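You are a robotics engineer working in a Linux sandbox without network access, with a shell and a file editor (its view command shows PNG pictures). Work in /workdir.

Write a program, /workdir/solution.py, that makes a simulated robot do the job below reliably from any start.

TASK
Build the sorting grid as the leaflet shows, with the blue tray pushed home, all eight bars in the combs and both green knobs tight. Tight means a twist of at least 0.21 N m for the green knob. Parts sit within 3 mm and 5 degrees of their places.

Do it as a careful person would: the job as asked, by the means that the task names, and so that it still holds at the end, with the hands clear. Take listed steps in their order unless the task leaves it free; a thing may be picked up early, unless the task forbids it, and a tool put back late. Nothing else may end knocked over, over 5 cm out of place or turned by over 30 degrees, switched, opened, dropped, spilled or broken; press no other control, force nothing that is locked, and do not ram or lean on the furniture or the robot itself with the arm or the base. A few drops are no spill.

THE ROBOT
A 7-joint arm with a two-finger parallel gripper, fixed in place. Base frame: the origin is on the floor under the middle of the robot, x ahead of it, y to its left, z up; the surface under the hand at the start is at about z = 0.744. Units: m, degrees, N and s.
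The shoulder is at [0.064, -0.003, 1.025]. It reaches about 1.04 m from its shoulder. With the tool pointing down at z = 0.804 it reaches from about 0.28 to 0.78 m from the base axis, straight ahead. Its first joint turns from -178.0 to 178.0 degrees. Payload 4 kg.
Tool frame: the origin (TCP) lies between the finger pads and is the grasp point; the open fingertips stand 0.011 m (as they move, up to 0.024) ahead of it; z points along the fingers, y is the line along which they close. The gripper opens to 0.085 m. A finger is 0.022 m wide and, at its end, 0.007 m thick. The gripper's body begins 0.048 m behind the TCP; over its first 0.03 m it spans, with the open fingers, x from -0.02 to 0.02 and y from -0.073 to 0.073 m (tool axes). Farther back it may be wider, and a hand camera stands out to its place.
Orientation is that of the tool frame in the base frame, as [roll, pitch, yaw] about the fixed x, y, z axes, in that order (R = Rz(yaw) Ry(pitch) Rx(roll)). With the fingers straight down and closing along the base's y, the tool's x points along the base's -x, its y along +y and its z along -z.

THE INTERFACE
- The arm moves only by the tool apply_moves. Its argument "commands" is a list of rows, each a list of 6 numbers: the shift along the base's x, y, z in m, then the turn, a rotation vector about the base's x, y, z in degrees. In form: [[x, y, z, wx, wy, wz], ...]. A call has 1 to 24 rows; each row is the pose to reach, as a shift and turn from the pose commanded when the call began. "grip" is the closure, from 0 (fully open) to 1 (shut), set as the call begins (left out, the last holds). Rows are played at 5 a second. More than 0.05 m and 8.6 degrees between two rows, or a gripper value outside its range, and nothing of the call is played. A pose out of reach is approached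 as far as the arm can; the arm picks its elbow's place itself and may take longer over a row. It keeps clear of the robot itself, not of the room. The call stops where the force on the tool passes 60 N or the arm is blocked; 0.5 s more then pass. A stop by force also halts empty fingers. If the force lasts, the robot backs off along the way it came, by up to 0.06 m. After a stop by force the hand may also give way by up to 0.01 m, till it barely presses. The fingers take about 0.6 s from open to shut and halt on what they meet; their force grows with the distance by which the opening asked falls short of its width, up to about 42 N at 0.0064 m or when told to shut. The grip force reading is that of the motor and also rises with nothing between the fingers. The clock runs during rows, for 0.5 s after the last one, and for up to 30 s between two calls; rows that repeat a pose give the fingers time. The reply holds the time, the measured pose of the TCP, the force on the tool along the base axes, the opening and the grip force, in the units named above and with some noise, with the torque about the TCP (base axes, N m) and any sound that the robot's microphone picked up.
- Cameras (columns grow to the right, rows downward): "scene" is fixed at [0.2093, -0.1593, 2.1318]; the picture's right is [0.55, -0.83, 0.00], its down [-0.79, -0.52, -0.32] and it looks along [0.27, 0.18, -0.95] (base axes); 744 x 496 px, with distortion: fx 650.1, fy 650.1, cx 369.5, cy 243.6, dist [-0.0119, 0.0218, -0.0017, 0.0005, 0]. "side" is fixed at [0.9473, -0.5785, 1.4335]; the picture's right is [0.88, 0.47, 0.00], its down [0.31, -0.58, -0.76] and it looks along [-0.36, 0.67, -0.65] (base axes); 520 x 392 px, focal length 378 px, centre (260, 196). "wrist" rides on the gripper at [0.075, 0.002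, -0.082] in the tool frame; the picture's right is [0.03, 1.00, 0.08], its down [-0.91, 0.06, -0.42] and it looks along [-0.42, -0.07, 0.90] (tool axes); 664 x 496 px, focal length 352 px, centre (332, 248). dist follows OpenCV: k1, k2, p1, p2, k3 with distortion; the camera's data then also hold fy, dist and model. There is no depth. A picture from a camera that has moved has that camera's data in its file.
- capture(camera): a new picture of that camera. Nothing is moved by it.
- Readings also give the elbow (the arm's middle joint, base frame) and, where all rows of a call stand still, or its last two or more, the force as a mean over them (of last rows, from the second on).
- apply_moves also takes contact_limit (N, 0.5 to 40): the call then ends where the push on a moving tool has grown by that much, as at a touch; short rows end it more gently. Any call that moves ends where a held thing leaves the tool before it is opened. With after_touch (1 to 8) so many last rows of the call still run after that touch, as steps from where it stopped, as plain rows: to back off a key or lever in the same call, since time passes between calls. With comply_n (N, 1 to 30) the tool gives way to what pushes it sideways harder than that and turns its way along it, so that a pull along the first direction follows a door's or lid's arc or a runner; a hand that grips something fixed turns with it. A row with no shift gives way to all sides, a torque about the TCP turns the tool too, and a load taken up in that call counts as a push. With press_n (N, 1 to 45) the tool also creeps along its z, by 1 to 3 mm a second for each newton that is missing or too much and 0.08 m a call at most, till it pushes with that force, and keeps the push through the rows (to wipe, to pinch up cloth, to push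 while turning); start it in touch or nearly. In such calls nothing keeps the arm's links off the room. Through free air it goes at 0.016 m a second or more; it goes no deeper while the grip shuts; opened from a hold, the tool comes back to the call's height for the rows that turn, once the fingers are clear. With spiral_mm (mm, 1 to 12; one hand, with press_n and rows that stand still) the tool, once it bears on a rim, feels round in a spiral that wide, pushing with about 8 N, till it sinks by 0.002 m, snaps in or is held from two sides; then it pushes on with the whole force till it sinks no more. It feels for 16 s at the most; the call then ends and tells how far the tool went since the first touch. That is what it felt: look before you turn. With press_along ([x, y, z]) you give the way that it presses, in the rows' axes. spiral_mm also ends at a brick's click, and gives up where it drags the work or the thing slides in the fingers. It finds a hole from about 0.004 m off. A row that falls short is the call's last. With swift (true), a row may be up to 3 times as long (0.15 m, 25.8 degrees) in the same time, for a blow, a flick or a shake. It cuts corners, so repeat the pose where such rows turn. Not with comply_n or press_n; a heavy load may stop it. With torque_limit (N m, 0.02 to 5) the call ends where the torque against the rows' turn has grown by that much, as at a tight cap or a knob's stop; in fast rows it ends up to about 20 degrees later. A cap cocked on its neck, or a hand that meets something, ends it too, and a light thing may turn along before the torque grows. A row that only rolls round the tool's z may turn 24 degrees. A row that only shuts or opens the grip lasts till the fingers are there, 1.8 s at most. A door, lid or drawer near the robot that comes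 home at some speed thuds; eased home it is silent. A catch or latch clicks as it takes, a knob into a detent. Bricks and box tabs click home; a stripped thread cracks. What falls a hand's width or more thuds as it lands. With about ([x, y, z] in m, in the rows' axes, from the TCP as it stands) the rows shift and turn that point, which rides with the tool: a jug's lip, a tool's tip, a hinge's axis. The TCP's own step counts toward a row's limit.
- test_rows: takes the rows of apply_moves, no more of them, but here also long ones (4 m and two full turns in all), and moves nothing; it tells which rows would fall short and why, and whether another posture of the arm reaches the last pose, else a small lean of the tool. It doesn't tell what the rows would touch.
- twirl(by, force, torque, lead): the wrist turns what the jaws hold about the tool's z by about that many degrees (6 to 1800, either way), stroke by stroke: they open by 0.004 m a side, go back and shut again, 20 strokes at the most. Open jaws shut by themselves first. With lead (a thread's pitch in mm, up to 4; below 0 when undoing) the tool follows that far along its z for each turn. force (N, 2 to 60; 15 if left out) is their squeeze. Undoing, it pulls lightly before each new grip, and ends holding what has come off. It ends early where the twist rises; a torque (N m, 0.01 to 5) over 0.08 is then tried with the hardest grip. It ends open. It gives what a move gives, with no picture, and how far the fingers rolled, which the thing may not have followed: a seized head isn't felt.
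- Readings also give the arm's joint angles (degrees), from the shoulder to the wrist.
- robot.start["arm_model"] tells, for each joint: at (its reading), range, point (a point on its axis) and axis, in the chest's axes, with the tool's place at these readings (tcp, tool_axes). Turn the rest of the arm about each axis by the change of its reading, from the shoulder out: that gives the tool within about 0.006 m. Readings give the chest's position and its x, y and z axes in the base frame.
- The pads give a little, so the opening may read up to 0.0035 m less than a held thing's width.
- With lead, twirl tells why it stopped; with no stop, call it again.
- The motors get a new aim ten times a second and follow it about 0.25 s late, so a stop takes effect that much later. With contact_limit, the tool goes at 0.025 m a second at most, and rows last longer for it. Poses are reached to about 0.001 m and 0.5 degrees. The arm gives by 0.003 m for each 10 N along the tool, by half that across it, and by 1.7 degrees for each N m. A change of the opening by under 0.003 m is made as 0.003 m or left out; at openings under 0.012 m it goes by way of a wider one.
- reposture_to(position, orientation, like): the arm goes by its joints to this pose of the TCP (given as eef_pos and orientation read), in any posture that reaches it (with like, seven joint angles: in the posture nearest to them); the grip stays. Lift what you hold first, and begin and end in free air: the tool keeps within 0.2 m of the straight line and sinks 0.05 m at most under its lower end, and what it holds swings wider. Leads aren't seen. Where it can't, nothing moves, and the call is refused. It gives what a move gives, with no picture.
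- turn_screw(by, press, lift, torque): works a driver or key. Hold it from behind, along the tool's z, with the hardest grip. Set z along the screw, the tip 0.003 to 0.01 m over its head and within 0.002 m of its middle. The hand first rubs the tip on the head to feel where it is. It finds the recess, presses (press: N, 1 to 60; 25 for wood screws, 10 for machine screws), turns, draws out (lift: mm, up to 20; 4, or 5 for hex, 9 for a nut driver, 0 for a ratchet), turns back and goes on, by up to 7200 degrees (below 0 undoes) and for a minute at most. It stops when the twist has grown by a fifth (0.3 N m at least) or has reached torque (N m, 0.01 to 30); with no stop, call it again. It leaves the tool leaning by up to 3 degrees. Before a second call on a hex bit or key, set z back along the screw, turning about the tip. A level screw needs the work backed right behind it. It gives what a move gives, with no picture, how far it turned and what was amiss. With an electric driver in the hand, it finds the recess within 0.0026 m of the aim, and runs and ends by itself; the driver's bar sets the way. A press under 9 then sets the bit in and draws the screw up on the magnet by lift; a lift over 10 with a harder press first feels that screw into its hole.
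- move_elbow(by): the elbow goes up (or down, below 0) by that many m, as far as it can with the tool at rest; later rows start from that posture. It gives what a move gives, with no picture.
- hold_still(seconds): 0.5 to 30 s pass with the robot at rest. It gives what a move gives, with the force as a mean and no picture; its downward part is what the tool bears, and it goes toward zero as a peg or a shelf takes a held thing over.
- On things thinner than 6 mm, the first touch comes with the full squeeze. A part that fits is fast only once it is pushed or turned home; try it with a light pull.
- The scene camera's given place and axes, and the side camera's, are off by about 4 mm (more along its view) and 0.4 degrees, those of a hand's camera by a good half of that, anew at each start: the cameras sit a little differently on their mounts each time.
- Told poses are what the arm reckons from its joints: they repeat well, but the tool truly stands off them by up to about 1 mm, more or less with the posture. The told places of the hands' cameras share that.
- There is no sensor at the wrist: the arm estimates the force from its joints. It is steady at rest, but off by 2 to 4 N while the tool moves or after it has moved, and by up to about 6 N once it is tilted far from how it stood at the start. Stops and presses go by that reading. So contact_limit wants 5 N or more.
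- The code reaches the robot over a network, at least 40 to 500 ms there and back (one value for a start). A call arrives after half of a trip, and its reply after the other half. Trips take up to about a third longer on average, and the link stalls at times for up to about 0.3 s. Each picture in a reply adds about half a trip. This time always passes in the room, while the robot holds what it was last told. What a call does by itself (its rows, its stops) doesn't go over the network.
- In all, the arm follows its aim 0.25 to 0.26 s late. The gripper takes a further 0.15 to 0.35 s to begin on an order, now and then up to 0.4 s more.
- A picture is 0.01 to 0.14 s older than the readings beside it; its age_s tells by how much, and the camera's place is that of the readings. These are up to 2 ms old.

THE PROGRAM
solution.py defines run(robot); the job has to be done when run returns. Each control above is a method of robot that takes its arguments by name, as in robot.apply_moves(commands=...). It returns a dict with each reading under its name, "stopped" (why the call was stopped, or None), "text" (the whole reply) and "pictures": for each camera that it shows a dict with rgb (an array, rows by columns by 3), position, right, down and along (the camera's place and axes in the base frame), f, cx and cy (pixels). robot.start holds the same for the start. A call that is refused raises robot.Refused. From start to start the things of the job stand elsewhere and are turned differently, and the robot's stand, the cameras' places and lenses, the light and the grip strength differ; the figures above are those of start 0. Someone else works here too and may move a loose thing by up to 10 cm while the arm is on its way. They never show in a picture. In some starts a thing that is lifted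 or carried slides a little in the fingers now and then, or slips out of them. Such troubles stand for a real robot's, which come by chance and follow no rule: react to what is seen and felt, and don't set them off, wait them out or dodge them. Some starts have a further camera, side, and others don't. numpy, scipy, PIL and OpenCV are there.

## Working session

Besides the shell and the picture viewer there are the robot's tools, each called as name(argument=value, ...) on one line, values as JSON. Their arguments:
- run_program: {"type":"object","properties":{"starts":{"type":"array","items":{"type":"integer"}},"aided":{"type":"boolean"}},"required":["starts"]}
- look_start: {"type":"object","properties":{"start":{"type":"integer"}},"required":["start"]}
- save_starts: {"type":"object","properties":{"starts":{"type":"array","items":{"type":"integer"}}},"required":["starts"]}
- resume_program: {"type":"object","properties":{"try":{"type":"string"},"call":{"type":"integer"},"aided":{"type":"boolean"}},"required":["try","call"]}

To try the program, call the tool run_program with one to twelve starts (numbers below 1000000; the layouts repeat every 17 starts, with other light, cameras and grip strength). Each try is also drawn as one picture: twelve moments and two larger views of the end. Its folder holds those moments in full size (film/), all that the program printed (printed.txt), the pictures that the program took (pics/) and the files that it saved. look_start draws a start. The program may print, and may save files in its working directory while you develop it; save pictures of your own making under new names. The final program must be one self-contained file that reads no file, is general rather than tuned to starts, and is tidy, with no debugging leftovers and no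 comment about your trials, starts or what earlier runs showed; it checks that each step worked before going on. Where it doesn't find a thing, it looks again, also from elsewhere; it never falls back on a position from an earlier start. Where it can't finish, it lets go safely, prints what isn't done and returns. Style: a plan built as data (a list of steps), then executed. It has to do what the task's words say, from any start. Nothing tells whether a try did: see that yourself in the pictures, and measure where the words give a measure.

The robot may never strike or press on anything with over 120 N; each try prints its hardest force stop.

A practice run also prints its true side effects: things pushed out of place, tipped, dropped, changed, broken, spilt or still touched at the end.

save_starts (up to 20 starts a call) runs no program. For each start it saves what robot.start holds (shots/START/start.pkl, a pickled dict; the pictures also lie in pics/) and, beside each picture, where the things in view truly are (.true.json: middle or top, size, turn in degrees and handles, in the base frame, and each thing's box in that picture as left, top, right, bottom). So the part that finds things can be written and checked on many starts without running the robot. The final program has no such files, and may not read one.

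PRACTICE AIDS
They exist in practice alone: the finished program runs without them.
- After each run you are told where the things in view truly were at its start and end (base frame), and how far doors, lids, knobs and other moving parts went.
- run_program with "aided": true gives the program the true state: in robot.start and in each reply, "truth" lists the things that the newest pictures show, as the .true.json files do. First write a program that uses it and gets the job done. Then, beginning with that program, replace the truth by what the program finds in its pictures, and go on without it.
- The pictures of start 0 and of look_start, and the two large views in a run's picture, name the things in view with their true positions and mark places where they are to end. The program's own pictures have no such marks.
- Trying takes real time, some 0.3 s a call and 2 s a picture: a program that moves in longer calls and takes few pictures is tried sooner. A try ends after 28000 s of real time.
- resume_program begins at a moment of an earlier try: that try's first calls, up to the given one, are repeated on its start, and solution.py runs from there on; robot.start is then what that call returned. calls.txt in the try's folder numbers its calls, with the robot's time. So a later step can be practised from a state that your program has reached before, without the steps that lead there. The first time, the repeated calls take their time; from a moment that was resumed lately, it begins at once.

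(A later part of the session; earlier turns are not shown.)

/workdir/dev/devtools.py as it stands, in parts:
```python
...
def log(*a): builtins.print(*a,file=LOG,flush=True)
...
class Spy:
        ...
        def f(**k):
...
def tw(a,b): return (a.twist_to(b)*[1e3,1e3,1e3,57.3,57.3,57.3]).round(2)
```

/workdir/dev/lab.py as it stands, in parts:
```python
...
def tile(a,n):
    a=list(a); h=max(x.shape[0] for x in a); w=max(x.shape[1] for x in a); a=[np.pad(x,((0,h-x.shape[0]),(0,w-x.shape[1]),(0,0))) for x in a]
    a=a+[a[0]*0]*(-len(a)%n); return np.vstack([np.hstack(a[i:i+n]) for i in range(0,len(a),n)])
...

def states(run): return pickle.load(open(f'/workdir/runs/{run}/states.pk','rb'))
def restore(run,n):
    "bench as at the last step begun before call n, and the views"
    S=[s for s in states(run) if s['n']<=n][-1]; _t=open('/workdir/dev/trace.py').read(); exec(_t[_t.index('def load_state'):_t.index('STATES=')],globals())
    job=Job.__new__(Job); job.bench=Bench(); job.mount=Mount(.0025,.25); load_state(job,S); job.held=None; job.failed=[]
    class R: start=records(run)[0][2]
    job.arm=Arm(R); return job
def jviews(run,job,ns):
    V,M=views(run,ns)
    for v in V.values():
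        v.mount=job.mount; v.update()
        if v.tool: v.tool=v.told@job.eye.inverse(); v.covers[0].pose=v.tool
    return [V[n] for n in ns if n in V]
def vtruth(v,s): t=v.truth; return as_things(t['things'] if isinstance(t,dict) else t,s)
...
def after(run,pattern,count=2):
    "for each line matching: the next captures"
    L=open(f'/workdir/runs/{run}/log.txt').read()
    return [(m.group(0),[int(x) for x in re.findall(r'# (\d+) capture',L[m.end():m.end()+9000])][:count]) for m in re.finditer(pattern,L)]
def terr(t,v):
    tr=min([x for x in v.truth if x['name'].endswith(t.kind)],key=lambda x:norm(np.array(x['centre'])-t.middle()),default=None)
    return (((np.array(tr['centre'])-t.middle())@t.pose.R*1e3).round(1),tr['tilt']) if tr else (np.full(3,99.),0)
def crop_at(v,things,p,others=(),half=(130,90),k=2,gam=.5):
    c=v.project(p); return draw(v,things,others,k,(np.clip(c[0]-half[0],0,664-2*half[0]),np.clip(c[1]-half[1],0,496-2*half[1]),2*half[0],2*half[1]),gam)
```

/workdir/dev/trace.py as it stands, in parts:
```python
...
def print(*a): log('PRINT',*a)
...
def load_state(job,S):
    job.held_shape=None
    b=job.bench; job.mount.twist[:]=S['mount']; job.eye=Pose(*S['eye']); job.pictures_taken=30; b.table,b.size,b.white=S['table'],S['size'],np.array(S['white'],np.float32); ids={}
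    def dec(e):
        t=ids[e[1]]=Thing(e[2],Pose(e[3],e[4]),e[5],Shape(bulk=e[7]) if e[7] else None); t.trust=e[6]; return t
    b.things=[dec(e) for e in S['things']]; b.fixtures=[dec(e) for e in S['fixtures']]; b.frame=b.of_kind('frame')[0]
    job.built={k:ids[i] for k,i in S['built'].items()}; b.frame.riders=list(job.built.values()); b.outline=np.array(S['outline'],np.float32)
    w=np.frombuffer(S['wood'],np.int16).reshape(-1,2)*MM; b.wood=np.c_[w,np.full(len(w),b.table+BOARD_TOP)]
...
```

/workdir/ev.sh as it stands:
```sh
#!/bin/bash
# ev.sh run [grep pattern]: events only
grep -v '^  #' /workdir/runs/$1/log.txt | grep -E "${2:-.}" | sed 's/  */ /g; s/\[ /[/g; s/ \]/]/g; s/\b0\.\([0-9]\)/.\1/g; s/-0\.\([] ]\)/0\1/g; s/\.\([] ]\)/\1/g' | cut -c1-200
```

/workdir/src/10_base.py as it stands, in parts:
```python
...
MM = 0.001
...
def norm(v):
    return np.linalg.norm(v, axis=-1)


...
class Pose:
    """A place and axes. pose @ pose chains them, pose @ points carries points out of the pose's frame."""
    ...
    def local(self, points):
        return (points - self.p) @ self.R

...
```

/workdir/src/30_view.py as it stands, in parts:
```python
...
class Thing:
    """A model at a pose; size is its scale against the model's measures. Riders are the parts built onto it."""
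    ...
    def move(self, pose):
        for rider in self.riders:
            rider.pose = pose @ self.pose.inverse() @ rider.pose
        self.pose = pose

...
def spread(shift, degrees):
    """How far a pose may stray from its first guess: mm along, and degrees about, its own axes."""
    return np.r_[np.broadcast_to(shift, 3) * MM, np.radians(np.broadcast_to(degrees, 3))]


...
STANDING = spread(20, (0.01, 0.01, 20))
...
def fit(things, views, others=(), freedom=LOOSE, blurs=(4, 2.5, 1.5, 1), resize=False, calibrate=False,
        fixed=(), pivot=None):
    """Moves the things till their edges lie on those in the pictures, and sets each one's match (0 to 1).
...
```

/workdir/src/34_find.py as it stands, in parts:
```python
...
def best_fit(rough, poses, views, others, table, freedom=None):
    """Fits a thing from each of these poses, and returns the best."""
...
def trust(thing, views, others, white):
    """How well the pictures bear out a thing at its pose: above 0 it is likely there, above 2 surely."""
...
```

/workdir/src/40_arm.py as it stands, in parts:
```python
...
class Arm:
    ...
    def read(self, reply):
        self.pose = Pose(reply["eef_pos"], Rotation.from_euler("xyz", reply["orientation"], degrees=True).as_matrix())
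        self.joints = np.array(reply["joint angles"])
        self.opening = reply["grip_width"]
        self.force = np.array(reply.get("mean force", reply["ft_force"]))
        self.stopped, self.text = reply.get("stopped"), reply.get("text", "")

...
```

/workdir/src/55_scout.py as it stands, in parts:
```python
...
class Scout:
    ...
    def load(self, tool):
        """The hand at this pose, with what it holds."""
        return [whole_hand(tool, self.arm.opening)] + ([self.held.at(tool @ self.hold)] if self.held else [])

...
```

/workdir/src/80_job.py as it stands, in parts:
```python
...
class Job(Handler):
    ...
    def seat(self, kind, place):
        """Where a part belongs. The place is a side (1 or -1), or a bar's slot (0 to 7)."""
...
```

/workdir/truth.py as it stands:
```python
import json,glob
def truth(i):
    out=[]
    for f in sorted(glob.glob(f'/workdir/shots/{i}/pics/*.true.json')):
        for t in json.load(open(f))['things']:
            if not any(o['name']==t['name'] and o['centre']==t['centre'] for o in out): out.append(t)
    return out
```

View /workdir/v/a.png

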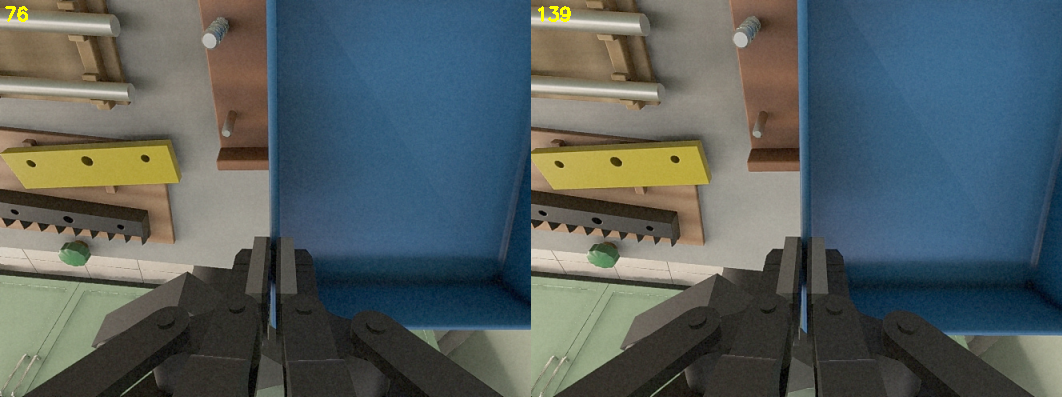

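```bash
cd /workdir && sed -n 40,60p dev/devtools.py; grep -n "def best_fit" -A32 src/34_find.py; grep -n "def trust" -A28 src/34_find.py; cat > /tmp/b.py <<'E'
exec(open('/workdir/dev/lab.py').read())
rows=[]
for run in sys.argv[1:]:
    L=open(f'/workdir/runs/{run}/log.txt').read()
    ev=[(int(m.group(1)),m.group(2)) for m in re.finditer(r'# (\d+) capture wrist\ngauge (comb|bar|strip|knob)[^\n]*\nsight',L)]
    job=restore(run,ev[0][0]); V=dict(zip([n for n,k in ev],jviews(run,job,[n for n,k in ev]))); S=states(run)
    for n,k in ev:
        load_state(job,[s for s in S if s['n']<=n][-1]); b=job.bench; f=b.frame; v=V[n]; p0=f.pose
        held=min([t for t in vtruth(v,b.size) if t.kind==k],key=lambda t:norm(t.pose.p-v.tool.p),default=None)
        oth=b.things+[held]*bool(held); out=[]
        for fr,bl in ((spread((3,3,.1),(.01,.01,1)),(6,3,1.5,1)),(spread((1,1,.1),(.01,.01,.3)),(2.5,1.5,1))):
            f.move(p0); fit([f],[v],oth,fr,bl); out+=[*tw(p0,f.pose)[[0,1,5]],f.match]
        for d in ((8,0),(0,8),(-15,10)):
            f.move(p0@Pose((d[0]*MM,d[1]*MM,0))); fit([f],[v],oth,fr,bl); out.append(f.match)
        rows.append((run,n,k,out))
pickle.dump(rows,open('/tmp/s_%s.pk'%sys.argv[1],'wb'))
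E
(python /tmp/b.py 020_start14 020_start52 020_start54 020_start63 & python /tmp/b.py 020_start66 020_start58 020_start10 020_start56; wait); python - <<'E'
import pickle,numpy as np
np.set_printoptions(precision=2,suppress=True,linewidth=200)
R=sum((pickle.load(open('/tmp/s_020_start%d.pk'%i,'rb')) for i in (14,66)),[])
for k in ('comb','bar','strip','knob'):
    A=np.array([r[3] for r in R if r[2]==k]); print(k,len(A)); print(' min',A.min(0)); print(' max',A.max(0)); print(' mean',A.mean(0))
E
```

```text
    s=s or [t for t in T if 'frame' in t['name']][0]['size'][0]/.194; out=[]
    for t in T:
        k=t['name'].split()[-1]; c=np.array(t['centre']); p=c-Z*t['size'][2]/2
        if k=='tray': P=upright(p,t['yaw'])@Pose([0,.014*s,0])
        elif k in('comb','strip'): P=upright(p,t['yaw']+90)@Pose([0,-.0075*s,0])
        elif k=='bar': P=upright(c,t['yaw'])
        else: P=upright(p,t['yaw'])
        out.append(Thing(k,P,s))
    return out
def tw(a,b): return (a.twist_to(b)*[1e3,1e3,1e3,57.3,57.3,57.3]).round(2)
188:def best_fit(rough, poses, views, others, table, freedom=None):
189-    """Fits a thing from each of these poses, and returns the best."""
190-    tried = [rough.at(pose) for pose in poses]
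191-    near = max(1, 0.4 / min(norm(view.pose.p - rough.pose.p) for view in views))
192-    blurs = (3 * near, 2 * near, 1.5, 1) if rough.kind in ("bar", "knob") else (6 * near, 3 * near, 2, 1)
193-    freedom = freedom_of(rough) if freedom is None else freedom
194-    for thing in tried:
195-        fit([thing], views, [other for other in others if other is not rough], freedom, blurs)
196-    best = max(tried, key=lambda thing: thing.match - 25 * sunk(thing, table))
197-    if best.kind == "bar":
198-        a, b = (np.maximum(best.point(x, 0, 0), (-9, -9, table + (BAR_RADIUS - 0.5) * MM * best.size)) for x in (-BAR_END, BAR_END))
199-        best.pose = Pose((a + b) / 2, axes(b - a, np.cross(b - a, np.cross(Z, b - a))))
200-    return best
201-
202-
203-def find_frame(views, area, white):
204-    """The frame, when neither its size nor the table's height is known."""
205-    tried = []
206-    for rough in sightings("frame", views, area, TABLE_ABOUT, 1.0, white, 2):
207-        shown = best_views(rough, views, 4)
208-        for pose, size in itertools.product(ways_to_lie(rough, shown, TABLE_ABOUT), (0.95, 1.05)):
209-            tried.append(Thing("frame", pose, size))
210-            fit(tried[-1:], shown, (), STANDING, (8, 5, 3, 2, 1.5), resize=True)
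211-    best = max(tried, key=lambda thing: thing.match * (abs(thing.size - 1) < 0.15), default=None)
212-    if best is None or best.match < 0.4:
213-        raise Trouble("the frame is not to be seen")
214-    return best
215-
216-
217-def recognise(then, old_views, views, near, white):
218-    """The frame's rough pose in new pictures, from how it looked in old ones, when its pose was then."""
219-    z, area, patch = then.p[2] + 0.055, TopView(near, 0.3), TopView(then.p, 0.105)
220-    patch.grid = then @ (patch.grid - patch.centre) * [1, 1, 0]
266:def trust(thing, views, others, white):
267-    """How well the pictures bear out a thing at its pose: above 0 it is likely there, above 2 surely."""
268-    others, thing = [other for other in others if other is not thing], thing.at(thing.pose)
269-    traces = fit([thing], views, others, spread(0.01, 0.01), (1,))
270-    if not traces:
271-        return -9.0
272-    if thing.kind == "bar":
273-        edges, best = np.vstack([trace.edges for trace in traces]), np.concatenate([trace.best for trace in traces])
274-        ends = min(best[end].sum() / (end.sum() + 2) for end in ((edges[:, 6] == 0) & (side * edges[:, 0] > 0) for side in (-1, 1)))
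275-        streak, tint = sheen(thing, np.linspace(-66, 66, 23), views, others, white)
276-        beyond, _ = sheen(thing, np.r_[82:101:6, -100:-81:6], views, others, white)
277-        return 5 * ends + 9 * streak - 10 * tint - 10 * beyond - 6
278-    if thing.kind in ("frame", "rack"):
279-        return 10 * thing.match - 3.5
280-    low, high = thing.boxes()[..., 0].min(0), thing.boxes()[..., 1].max(0)
281-    ring_of = np.array([heading(a) / np.abs(heading(a)).max() for a in range(0, 360, 15)])
282-    inside, outside = (colour_at(thing.kind, thing.pose @ ((low + high) / 2 + 0.2 * high * Z + ring_of * half), views, others, white)
283-                       for half in (0.3 * (high - low), 0.5 * (high - low) + 0.01))
284-    return 10 * thing.match + 8 * (inside - outside) - {"tray": 9.5, "knob": 10}.get(thing.kind, 11)
285-
286-
287-def landmarks(views):
288-    """Points in space that several pictures agree on."""
289-    finder, matcher = cv2.SIFT_create(2500, contrastThreshold=0.02), cv2.BFMatcher(crossCheck=True)
290-    marks, found = [], [np.zeros((0, 3))]
291-    for view in views:
292-        keys, looks = finder.detectAndCompute(view.rgb.min(2).astype(np.uint8), None)
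293-        if keys:
294-            flat = (np.array([key.pt for key in keys]) - view.centre) / view.focal
comb 84
 min [-1.52 -1.21 -0.71  0.51 -1.43 -0.93 -0.47  0.47  0.35  0.35  0.06]
 max [5.09 1.06 0.49 0.76 0.84 1.06 0.46 0.76 0.66 0.73 0.51]
 mean [ 0.17 -0.12  0.01  0.65 -0.2  -0.08  0.03  0.65  0.52  0.47  0.23]
bar 48
 min [-0.66 -0.5  -0.25  0.53 -0.67 -0.49 -0.16  0.53  0.2   0.3   0.13]
 max [0.39 0.61 0.19 0.77 0.39 0.59 0.2  0.77 0.41 0.45 0.34]
 mean [-0.05 -0.03  0.03  0.64 -0.06 -0.03  0.03  0.64  0.32  0.39  0.22]
strip 12
 min [-1.42 -1.35 -0.5   0.51 -1.39 -1.25 -0.23  0.53  0.38  0.18  0.12]
 max [1.45 1.15 0.29 0.74 1.38 1.15 0.28 0.73 0.75 0.81 0.53]
 mean [ 0.03 -0.06 -0.08  0.62 -0.01 -0.01 -0.03  0.62  0.52  0.49  0.32]
knob 12
 min [-0.57 -0.44 -0.16  0.59 -0.56 -0.42 -0.15  0.59  0.25  0.29  0.1 ]
 max [0.5  0.11 0.28 0.66 0.5  0.1  0.27 0.67 0.39 0.44 0.22]
 mean [-0.13 -0.13  0.    0.63 -0.13 -0.13  0.01  0.63  0.33  0.36  0.17]
```

```bash
cd /workdir && python - <<'E'
import pickle,numpy as np
np.set_printoptions(precision=2,suppress=True,linewidth=200)
R=sum((pickle.load(open('/tmp/s_020_start%d.pk'%i,'rb')) for i in (14,66)),[])
for r in R:
    if abs(r[3][0])>2: print(r[0],r[1],np.array(r[3])[[0,3,4,7]])
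E
cat > /tmp/c.py <<'E'
exec(open('/workdir/dev/lab.py').read())
for pre in sys.argv[1:]:
  out={'comb':[],'strip':[]}
  for d in sorted(glob.glob('/workdir/runs/%s_*'%pre)):
    run=d.split('/')[-1]
    ev=[(m,ns) for m,ns in after(run,r'let go (comb|strip) \[[^\n]*') if len(ns)==2][:6]
    if not ev: continue
    job=restore(run,ev[0][1][0]); N=sum((ns for m,ns in ev),[]); V=dict(zip(N,jviews(run,job,N))); S=states(run)
    for m,ns in ev:
        k=m.split()[2]; xyz=np.array(m[m.index('[')+1:m.index(']')].split(),float)
        if xyz[2]>75: continue
        load_state(job,[s for s in S if s['n']<=ns[0]][-1]); b=job.bench; f=b.frame; vs=[V[n] for n in ns]
        fit([f],vs,b.things,STANDING,(6,3,1.5,1)); side=np.sign(xyz[0]); seat=job.seat(k,side); row=[]
        for dz in (0,-5):
            t=Thing(k,seat+dz*MM*Z,b.size); t=best_fit(t,[t.pose],vs,b.things,b.table,spread((1,1,1),(.01,.5,.4))); tr=trust(t,vs,b.things,b.white)
            row+=[*tw(seat,t.pose)[[0,1,2,4,5]],t.match,tr] if not dz else [tw(seat,t.pose)[2],tr]
            if not dz: row+=list(terr(t,vs[0])[0]-(terr(f,vs[0])[0]@f.pose.R.T@t.pose.R))
        out[k].append(row)
  for k,A in out.items():
    A=np.array(A); print(pre,k,len(A)); print(' min',A.min(0)); print(' max',A.max(0)); print(' mean',A.mean(0))
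E
(python /tmp/c.py 020 > /tmp/o1 & python /tmp/c.py 018 019 >/tmp/o2; wait; cat /tmp/o1 /tmp/o2)
```

```text
020_start14 316 [ 4.71  0.71 -0.09  0.69]
020_start14 385 [4.89 0.68 0.11 0.71]
020_start52 128 [4.98 0.69 0.31 0.7 ]
020_start52 165 [4.79 0.6  0.24 0.57]
020_start52 200 [4.83 0.66 0.26 0.67]
020_start52 272 [5.09 0.68 0.39 0.69]
020_start66 373 [3.31 0.63 0.84 0.7 ]
020_start66 408 [3.44 0.62 0.6  0.69]
020 comb 42
 min [-0.78 -0.57  0.03 -0.34 -0.41  0.64 -0.36 -1.01 -0.9  -0.   -0.34 -0.52]
 max [0.84 0.44 1.78 0.49 0.33 0.79 4.74 0.9  0.8  2.   1.24 4.75]
 mean [ 0.23 -0.13  0.78  0.06 -0.    0.73  2.85 -0.09 -0.05  0.74  0.37  2.87]
020 strip 5
 min [-0.67 -0.49  0.42 -0.12 -0.27  0.78  4.54 -1.   -1.1  -0.    0.15  4.51]
 max [0.13 0.44 1.58 0.47 0.13 0.86 5.27 0.89 0.3  1.4  1.33 5.26]
 mean [-0.23 -0.1   0.78  0.08 -0.03  0.83  4.97  0.1  -0.42  0.98  0.5   4.96]
018 comb 14
 min [-0.69 -0.43 -0.51 -0.59 -0.25  0.62 -0.57 -0.8  -0.9   0.8  -0.77 -0.61]
 max [0.85 0.34 0.6  0.33 0.56 0.81 4.98 0.6  0.6  2.4  0.37 4.97]
 mean [-0.01 -0.01  0.13 -0.07  0.03  0.71  3.14 -0.05 -0.09  1.56 -0.19  3.13]
018 strip 10
 min [-0.77 -0.31 -5.64 -0.15 -0.26  0.73  4.2  -0.6  -3.    1.   -5.89  4.18]
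 max [0.51 2.94 0.73 0.23 0.23 0.84 5.35 0.81 0.4  7.3  0.56 5.43]
 mean [-0.13  0.97 -1.68 -0.02 -0.    0.79  4.78  0.09 -0.99  3.32 -1.93  4.81]
019 comb 0Traceback (most recent call last):
  File "/tmp/c.py", line 20, in <module>
    A=np.array(A); print(pre,k,len(A)); print(' min',A.min(0)); print(' max',A.max(0)); print(' mean',A.mean(0))
                                                     ~~~~~^^^
    return umr_minimum(a, axis, None, out, keepdims, initial, where)
ValueError: zero-size array to reduction operation minimum which has no identity
```

```bash
cd /workdir && cat > /tmp/c.py <<'E'
exec(open('/workdir/dev/lab.py').read())
for pre in sys.argv[1:]:
  for d in sorted(glob.glob('/workdir/runs/%s_*'%pre)):
    run=d.split('/')[-1]
    ev=[(m,ns) for m,ns in after(run,r'let go (comb|strip) \[[^\n]*') if len(ns)==2][:6]
    if not ev or not os.path.exists(d+'/states.pk'): continue
    job=restore(run,ev[0][1][0]); N=sum((ns for m,ns in ev),[]); V=dict(zip(N,jviews(run,job,N))); S=states(run)
    for m,ns in ev:
        k=m.split()[2]; xyz=np.array(m[m.index('[')+1:m.index(']')].split(),float)
        if xyz[2]>75: continue
        load_state(job,[s for s in S if s['n']<=ns[0]][-1]); b=job.bench; f=b.frame; vs=[V[n] for n in ns]
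        fit([f],vs,b.things,STANDING,(6,3,1.5,1)); side=np.sign(xyz[0]); row=[]
        for sd,bl in ((side,(9,4.5,2,1)),(side,(2.5,1.5,1)),(-1,(2.5,1.5,1)))[:2+(side>0)]:
            seat=job.seat(k,sd); t=Thing(k,seat,b.size); fit([t],vs,b.things,spread((1,1,1),(.01,.5,.4)),bl); tr=trust(t,vs,b.things,b.white)
            row+=[*tw(seat,t.pose)[[1,2]].round(1),t.match,round(tr,1)]
        print(run[9:],k,np.array(row))
E
python /tmp/c.py 018 | sed 's/  */ /g'
```

```text
1 comb [ 0.3 0.2 0.8 5. 0.3 0.2 0.8 5. 0.2 0.3 0.36 -7.1 ]
1 comb [-0.2 -0.2 0.74 3.8 -0.2 -0.2 0.74 3.8 ]
1 strip [ 2.9 -5.6 0.84 5.4 1.4 0.4 0.32 0.3 -0.8 -1. 0.21 -8.9 ]
1 strip [ 2.4 -4.6 0.75 4.5 2.4 -4.5 0.75 4.5 ]
10 comb [-0.4 -0.1 0.81 4.8 -0.4 -0.1 0.81 4.8 -0.2 -0.8 0.34 -7.3 ]
10 comb [ 0.1 -0.1 0.71 3.7 0.1 -0.1 0.71 3.7 ]
11 comb [ -0.4 0.5 0.74 3.5 -0.4 0.5 0.74 3.5 0.2 0.3 0.34 -10.6 ]
11 comb [-0. 0.2 0.64 -0.6 -0. 0.1 0.64 -0.6 ]
11 strip [ 2. -4.2 0.82 5.2 2. -4.2 0.82 5.2 -0.8 -0.2 0.21 -8.9 ]
11 strip [ 1.9 -4.2 0.79 4.9 1.9 -4.2 0.79 4.9 ]
16 comb [ 0.1 0.1 0.68 3.4 0.1 0.1 0.68 3.4 0.6 0.9 0.3 -8.1 ]
16 comb [0.3 0.5 0.67 3. 0.3 0.5 0.67 3. ]
16 strip [-0.2 0.1 0.81 4.8 -0.2 0.1 0.81 4.8 0.1 -1.4 0.27 -8.5 ]
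16 strip [0.3 0.3 0.8 4.7 0.3 0.3 0.8 4.7]
7 comb [ 0.3 -0.3 0.75 2.6 0.3 -0.4 0.75 2.6 0.1 -2.5 0.3 -9.3 ]
7 comb [-0.4 -0.2 0.71 2.8 -0.4 -0.2 0.71 2.8 ]
8 comb [-0. 0.6 0.69 3.3 -0.1 0.6 0.69 3.3 1.1 0. 0.3 -7.7 ]
8 comb [0.3 0.5 0.65 3.1 0.3 0.5 0.65 3.1 ]
8 strip [-0.2 0.3 0.77 4.4 -0.2 0.3 0.77 4.4 0.4 -1.9 0.26 -8.4 ]
8 strip [0.2 0.3 0.81 4.8 0.2 0.3 0.8 4.8 ]
9 comb [ 0.2 0.6 0.62 2.6 0.2 0.6 0.62 2.6 -0.3 -0.8 0.32 -7.9 ]
9 comb [-0.2 -0.5 0.69 2.9 -0.2 -0.5 0.7 2.9 ]
9 strip [-0.3 0.7 0.81 5. -0.3 0.7 0.81 4.9 1.4 -1.8 0.22 -8.7 ]
9 strip [0.7 0.1 0.74 4.2 0.7 0.1 0.73 4.2 ]
```

```bash
cd /workdir && for r in 018_start1 018_start11; do ./ev.sh $r | grep -A3 'let go strip' | cut -c1-110; done; for r in 54 63 66; do ./ev.sh 020_start$r | grep  'let go strip\|review strip\|review knob' | cut -c1-110; done
```

```text
let go strip [86.9 2.3 66.1]
frame [.7 1.6 -.2 .7] m0.78 err[.1 .5 -1.6]
HOOK Traceback (most recent call last):
 File "solution.py", line 2092, in g
--
let go strip [-86.1 .7 66.4]
frame [.3 0 .3 -.2] m0.75 err[0 .7 -1.8]
HOOK Traceback (most recent call last):
 File "solution.py", line 2092, in g
let go strip [85.9 .2 66.4]
frame [.1 .6 -.1 .2] m0.68 err[-.4 -.6 -.8]
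HOOK Traceback (most recent call last):
 File "solution.py", line 2092, in g
--
let go strip [-86.4 .8 66.6]
frame [-.2 .2 .3 -.1] m0.72 err[-.2 -.4 -1.1]
HOOK Traceback (most recent call last):
 File "solution.py", line 2092, in g
let go strip [85.8 .5 66.5]
review strip ok [0 -.9 .6 -3.8 -.2 .1]
let go strip [-86.2 .2 66.7]
review strip ok [.1 -.6 .5 -.2 .2 0]
review knob ok [.1 .1 0 0 0 12]
review knob ok [0 -.1 -.4 0 0 8.2]
let go strip [85.9 -.3 67.2]
review strip ok [.3 -.2 1.6 1.5 .6 .1]
let go strip [-85.9 -.1 67.3]
review strip ok [.6 .1 1.3 -.2 -.5 .3]
review knob ok [-.1 .1 .1 0 0 29.5]
review knob ok [1 .5 .7 0 0 -4.4]
let go strip [86.1 -.7 66.2]
review strip ok [-.6 .2 1 -.2 .1 -.3]
let go strip [-86.2 0 66]
review strip ok [-.7 -.3 1.2 -3.7 -.2 -.1]
review knob ok [-.2 .7 0 0 0 25.4]
review knob ok [0 -.5 -.3 0 0 19.5]
```

```bash
cd /workdir && ./ev.sh 018_start11 | grep 'review strip' | cut -c1-100; cat > /tmp/d.py <<'E'
exec(open('/workdir/dev/lab.py').read())
run='018_start11'; m,ns=after(run,r'let go strip')[0]
job=restore(run,ns[0]); vs=jviews(run,job,ns); b=job.bench; f=b.frame; fit([f],vs,b.things,STANDING,(6,3,1.5,1))
t=Thing('strip',job.seat('strip',1),b.size); print(terr(t,vs[0]),terr(f,vs[0]),[f.pose.local(v.pose.p) for v in vs])
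cv2.imwrite('/workdir/v/a.png',tile([crop_at(v,[t],t.pose.p,b.things,half=(150,130),k=1.5) for v in vs],2))
E
python /tmp/d.py
```

```text
review strip ok [-.3 .1 .7 -.1 0 -.4]
review strip ok [-.5 -.1 .6 .2 .1 .2]
(array([-0.2,  2.7, -4.4]), 0) (array([-2.1, -0.7, -5.9]), 0) [array([-0.02,  0.08,  0.29]), array([-0.  , -0.06,  0.29])]
```

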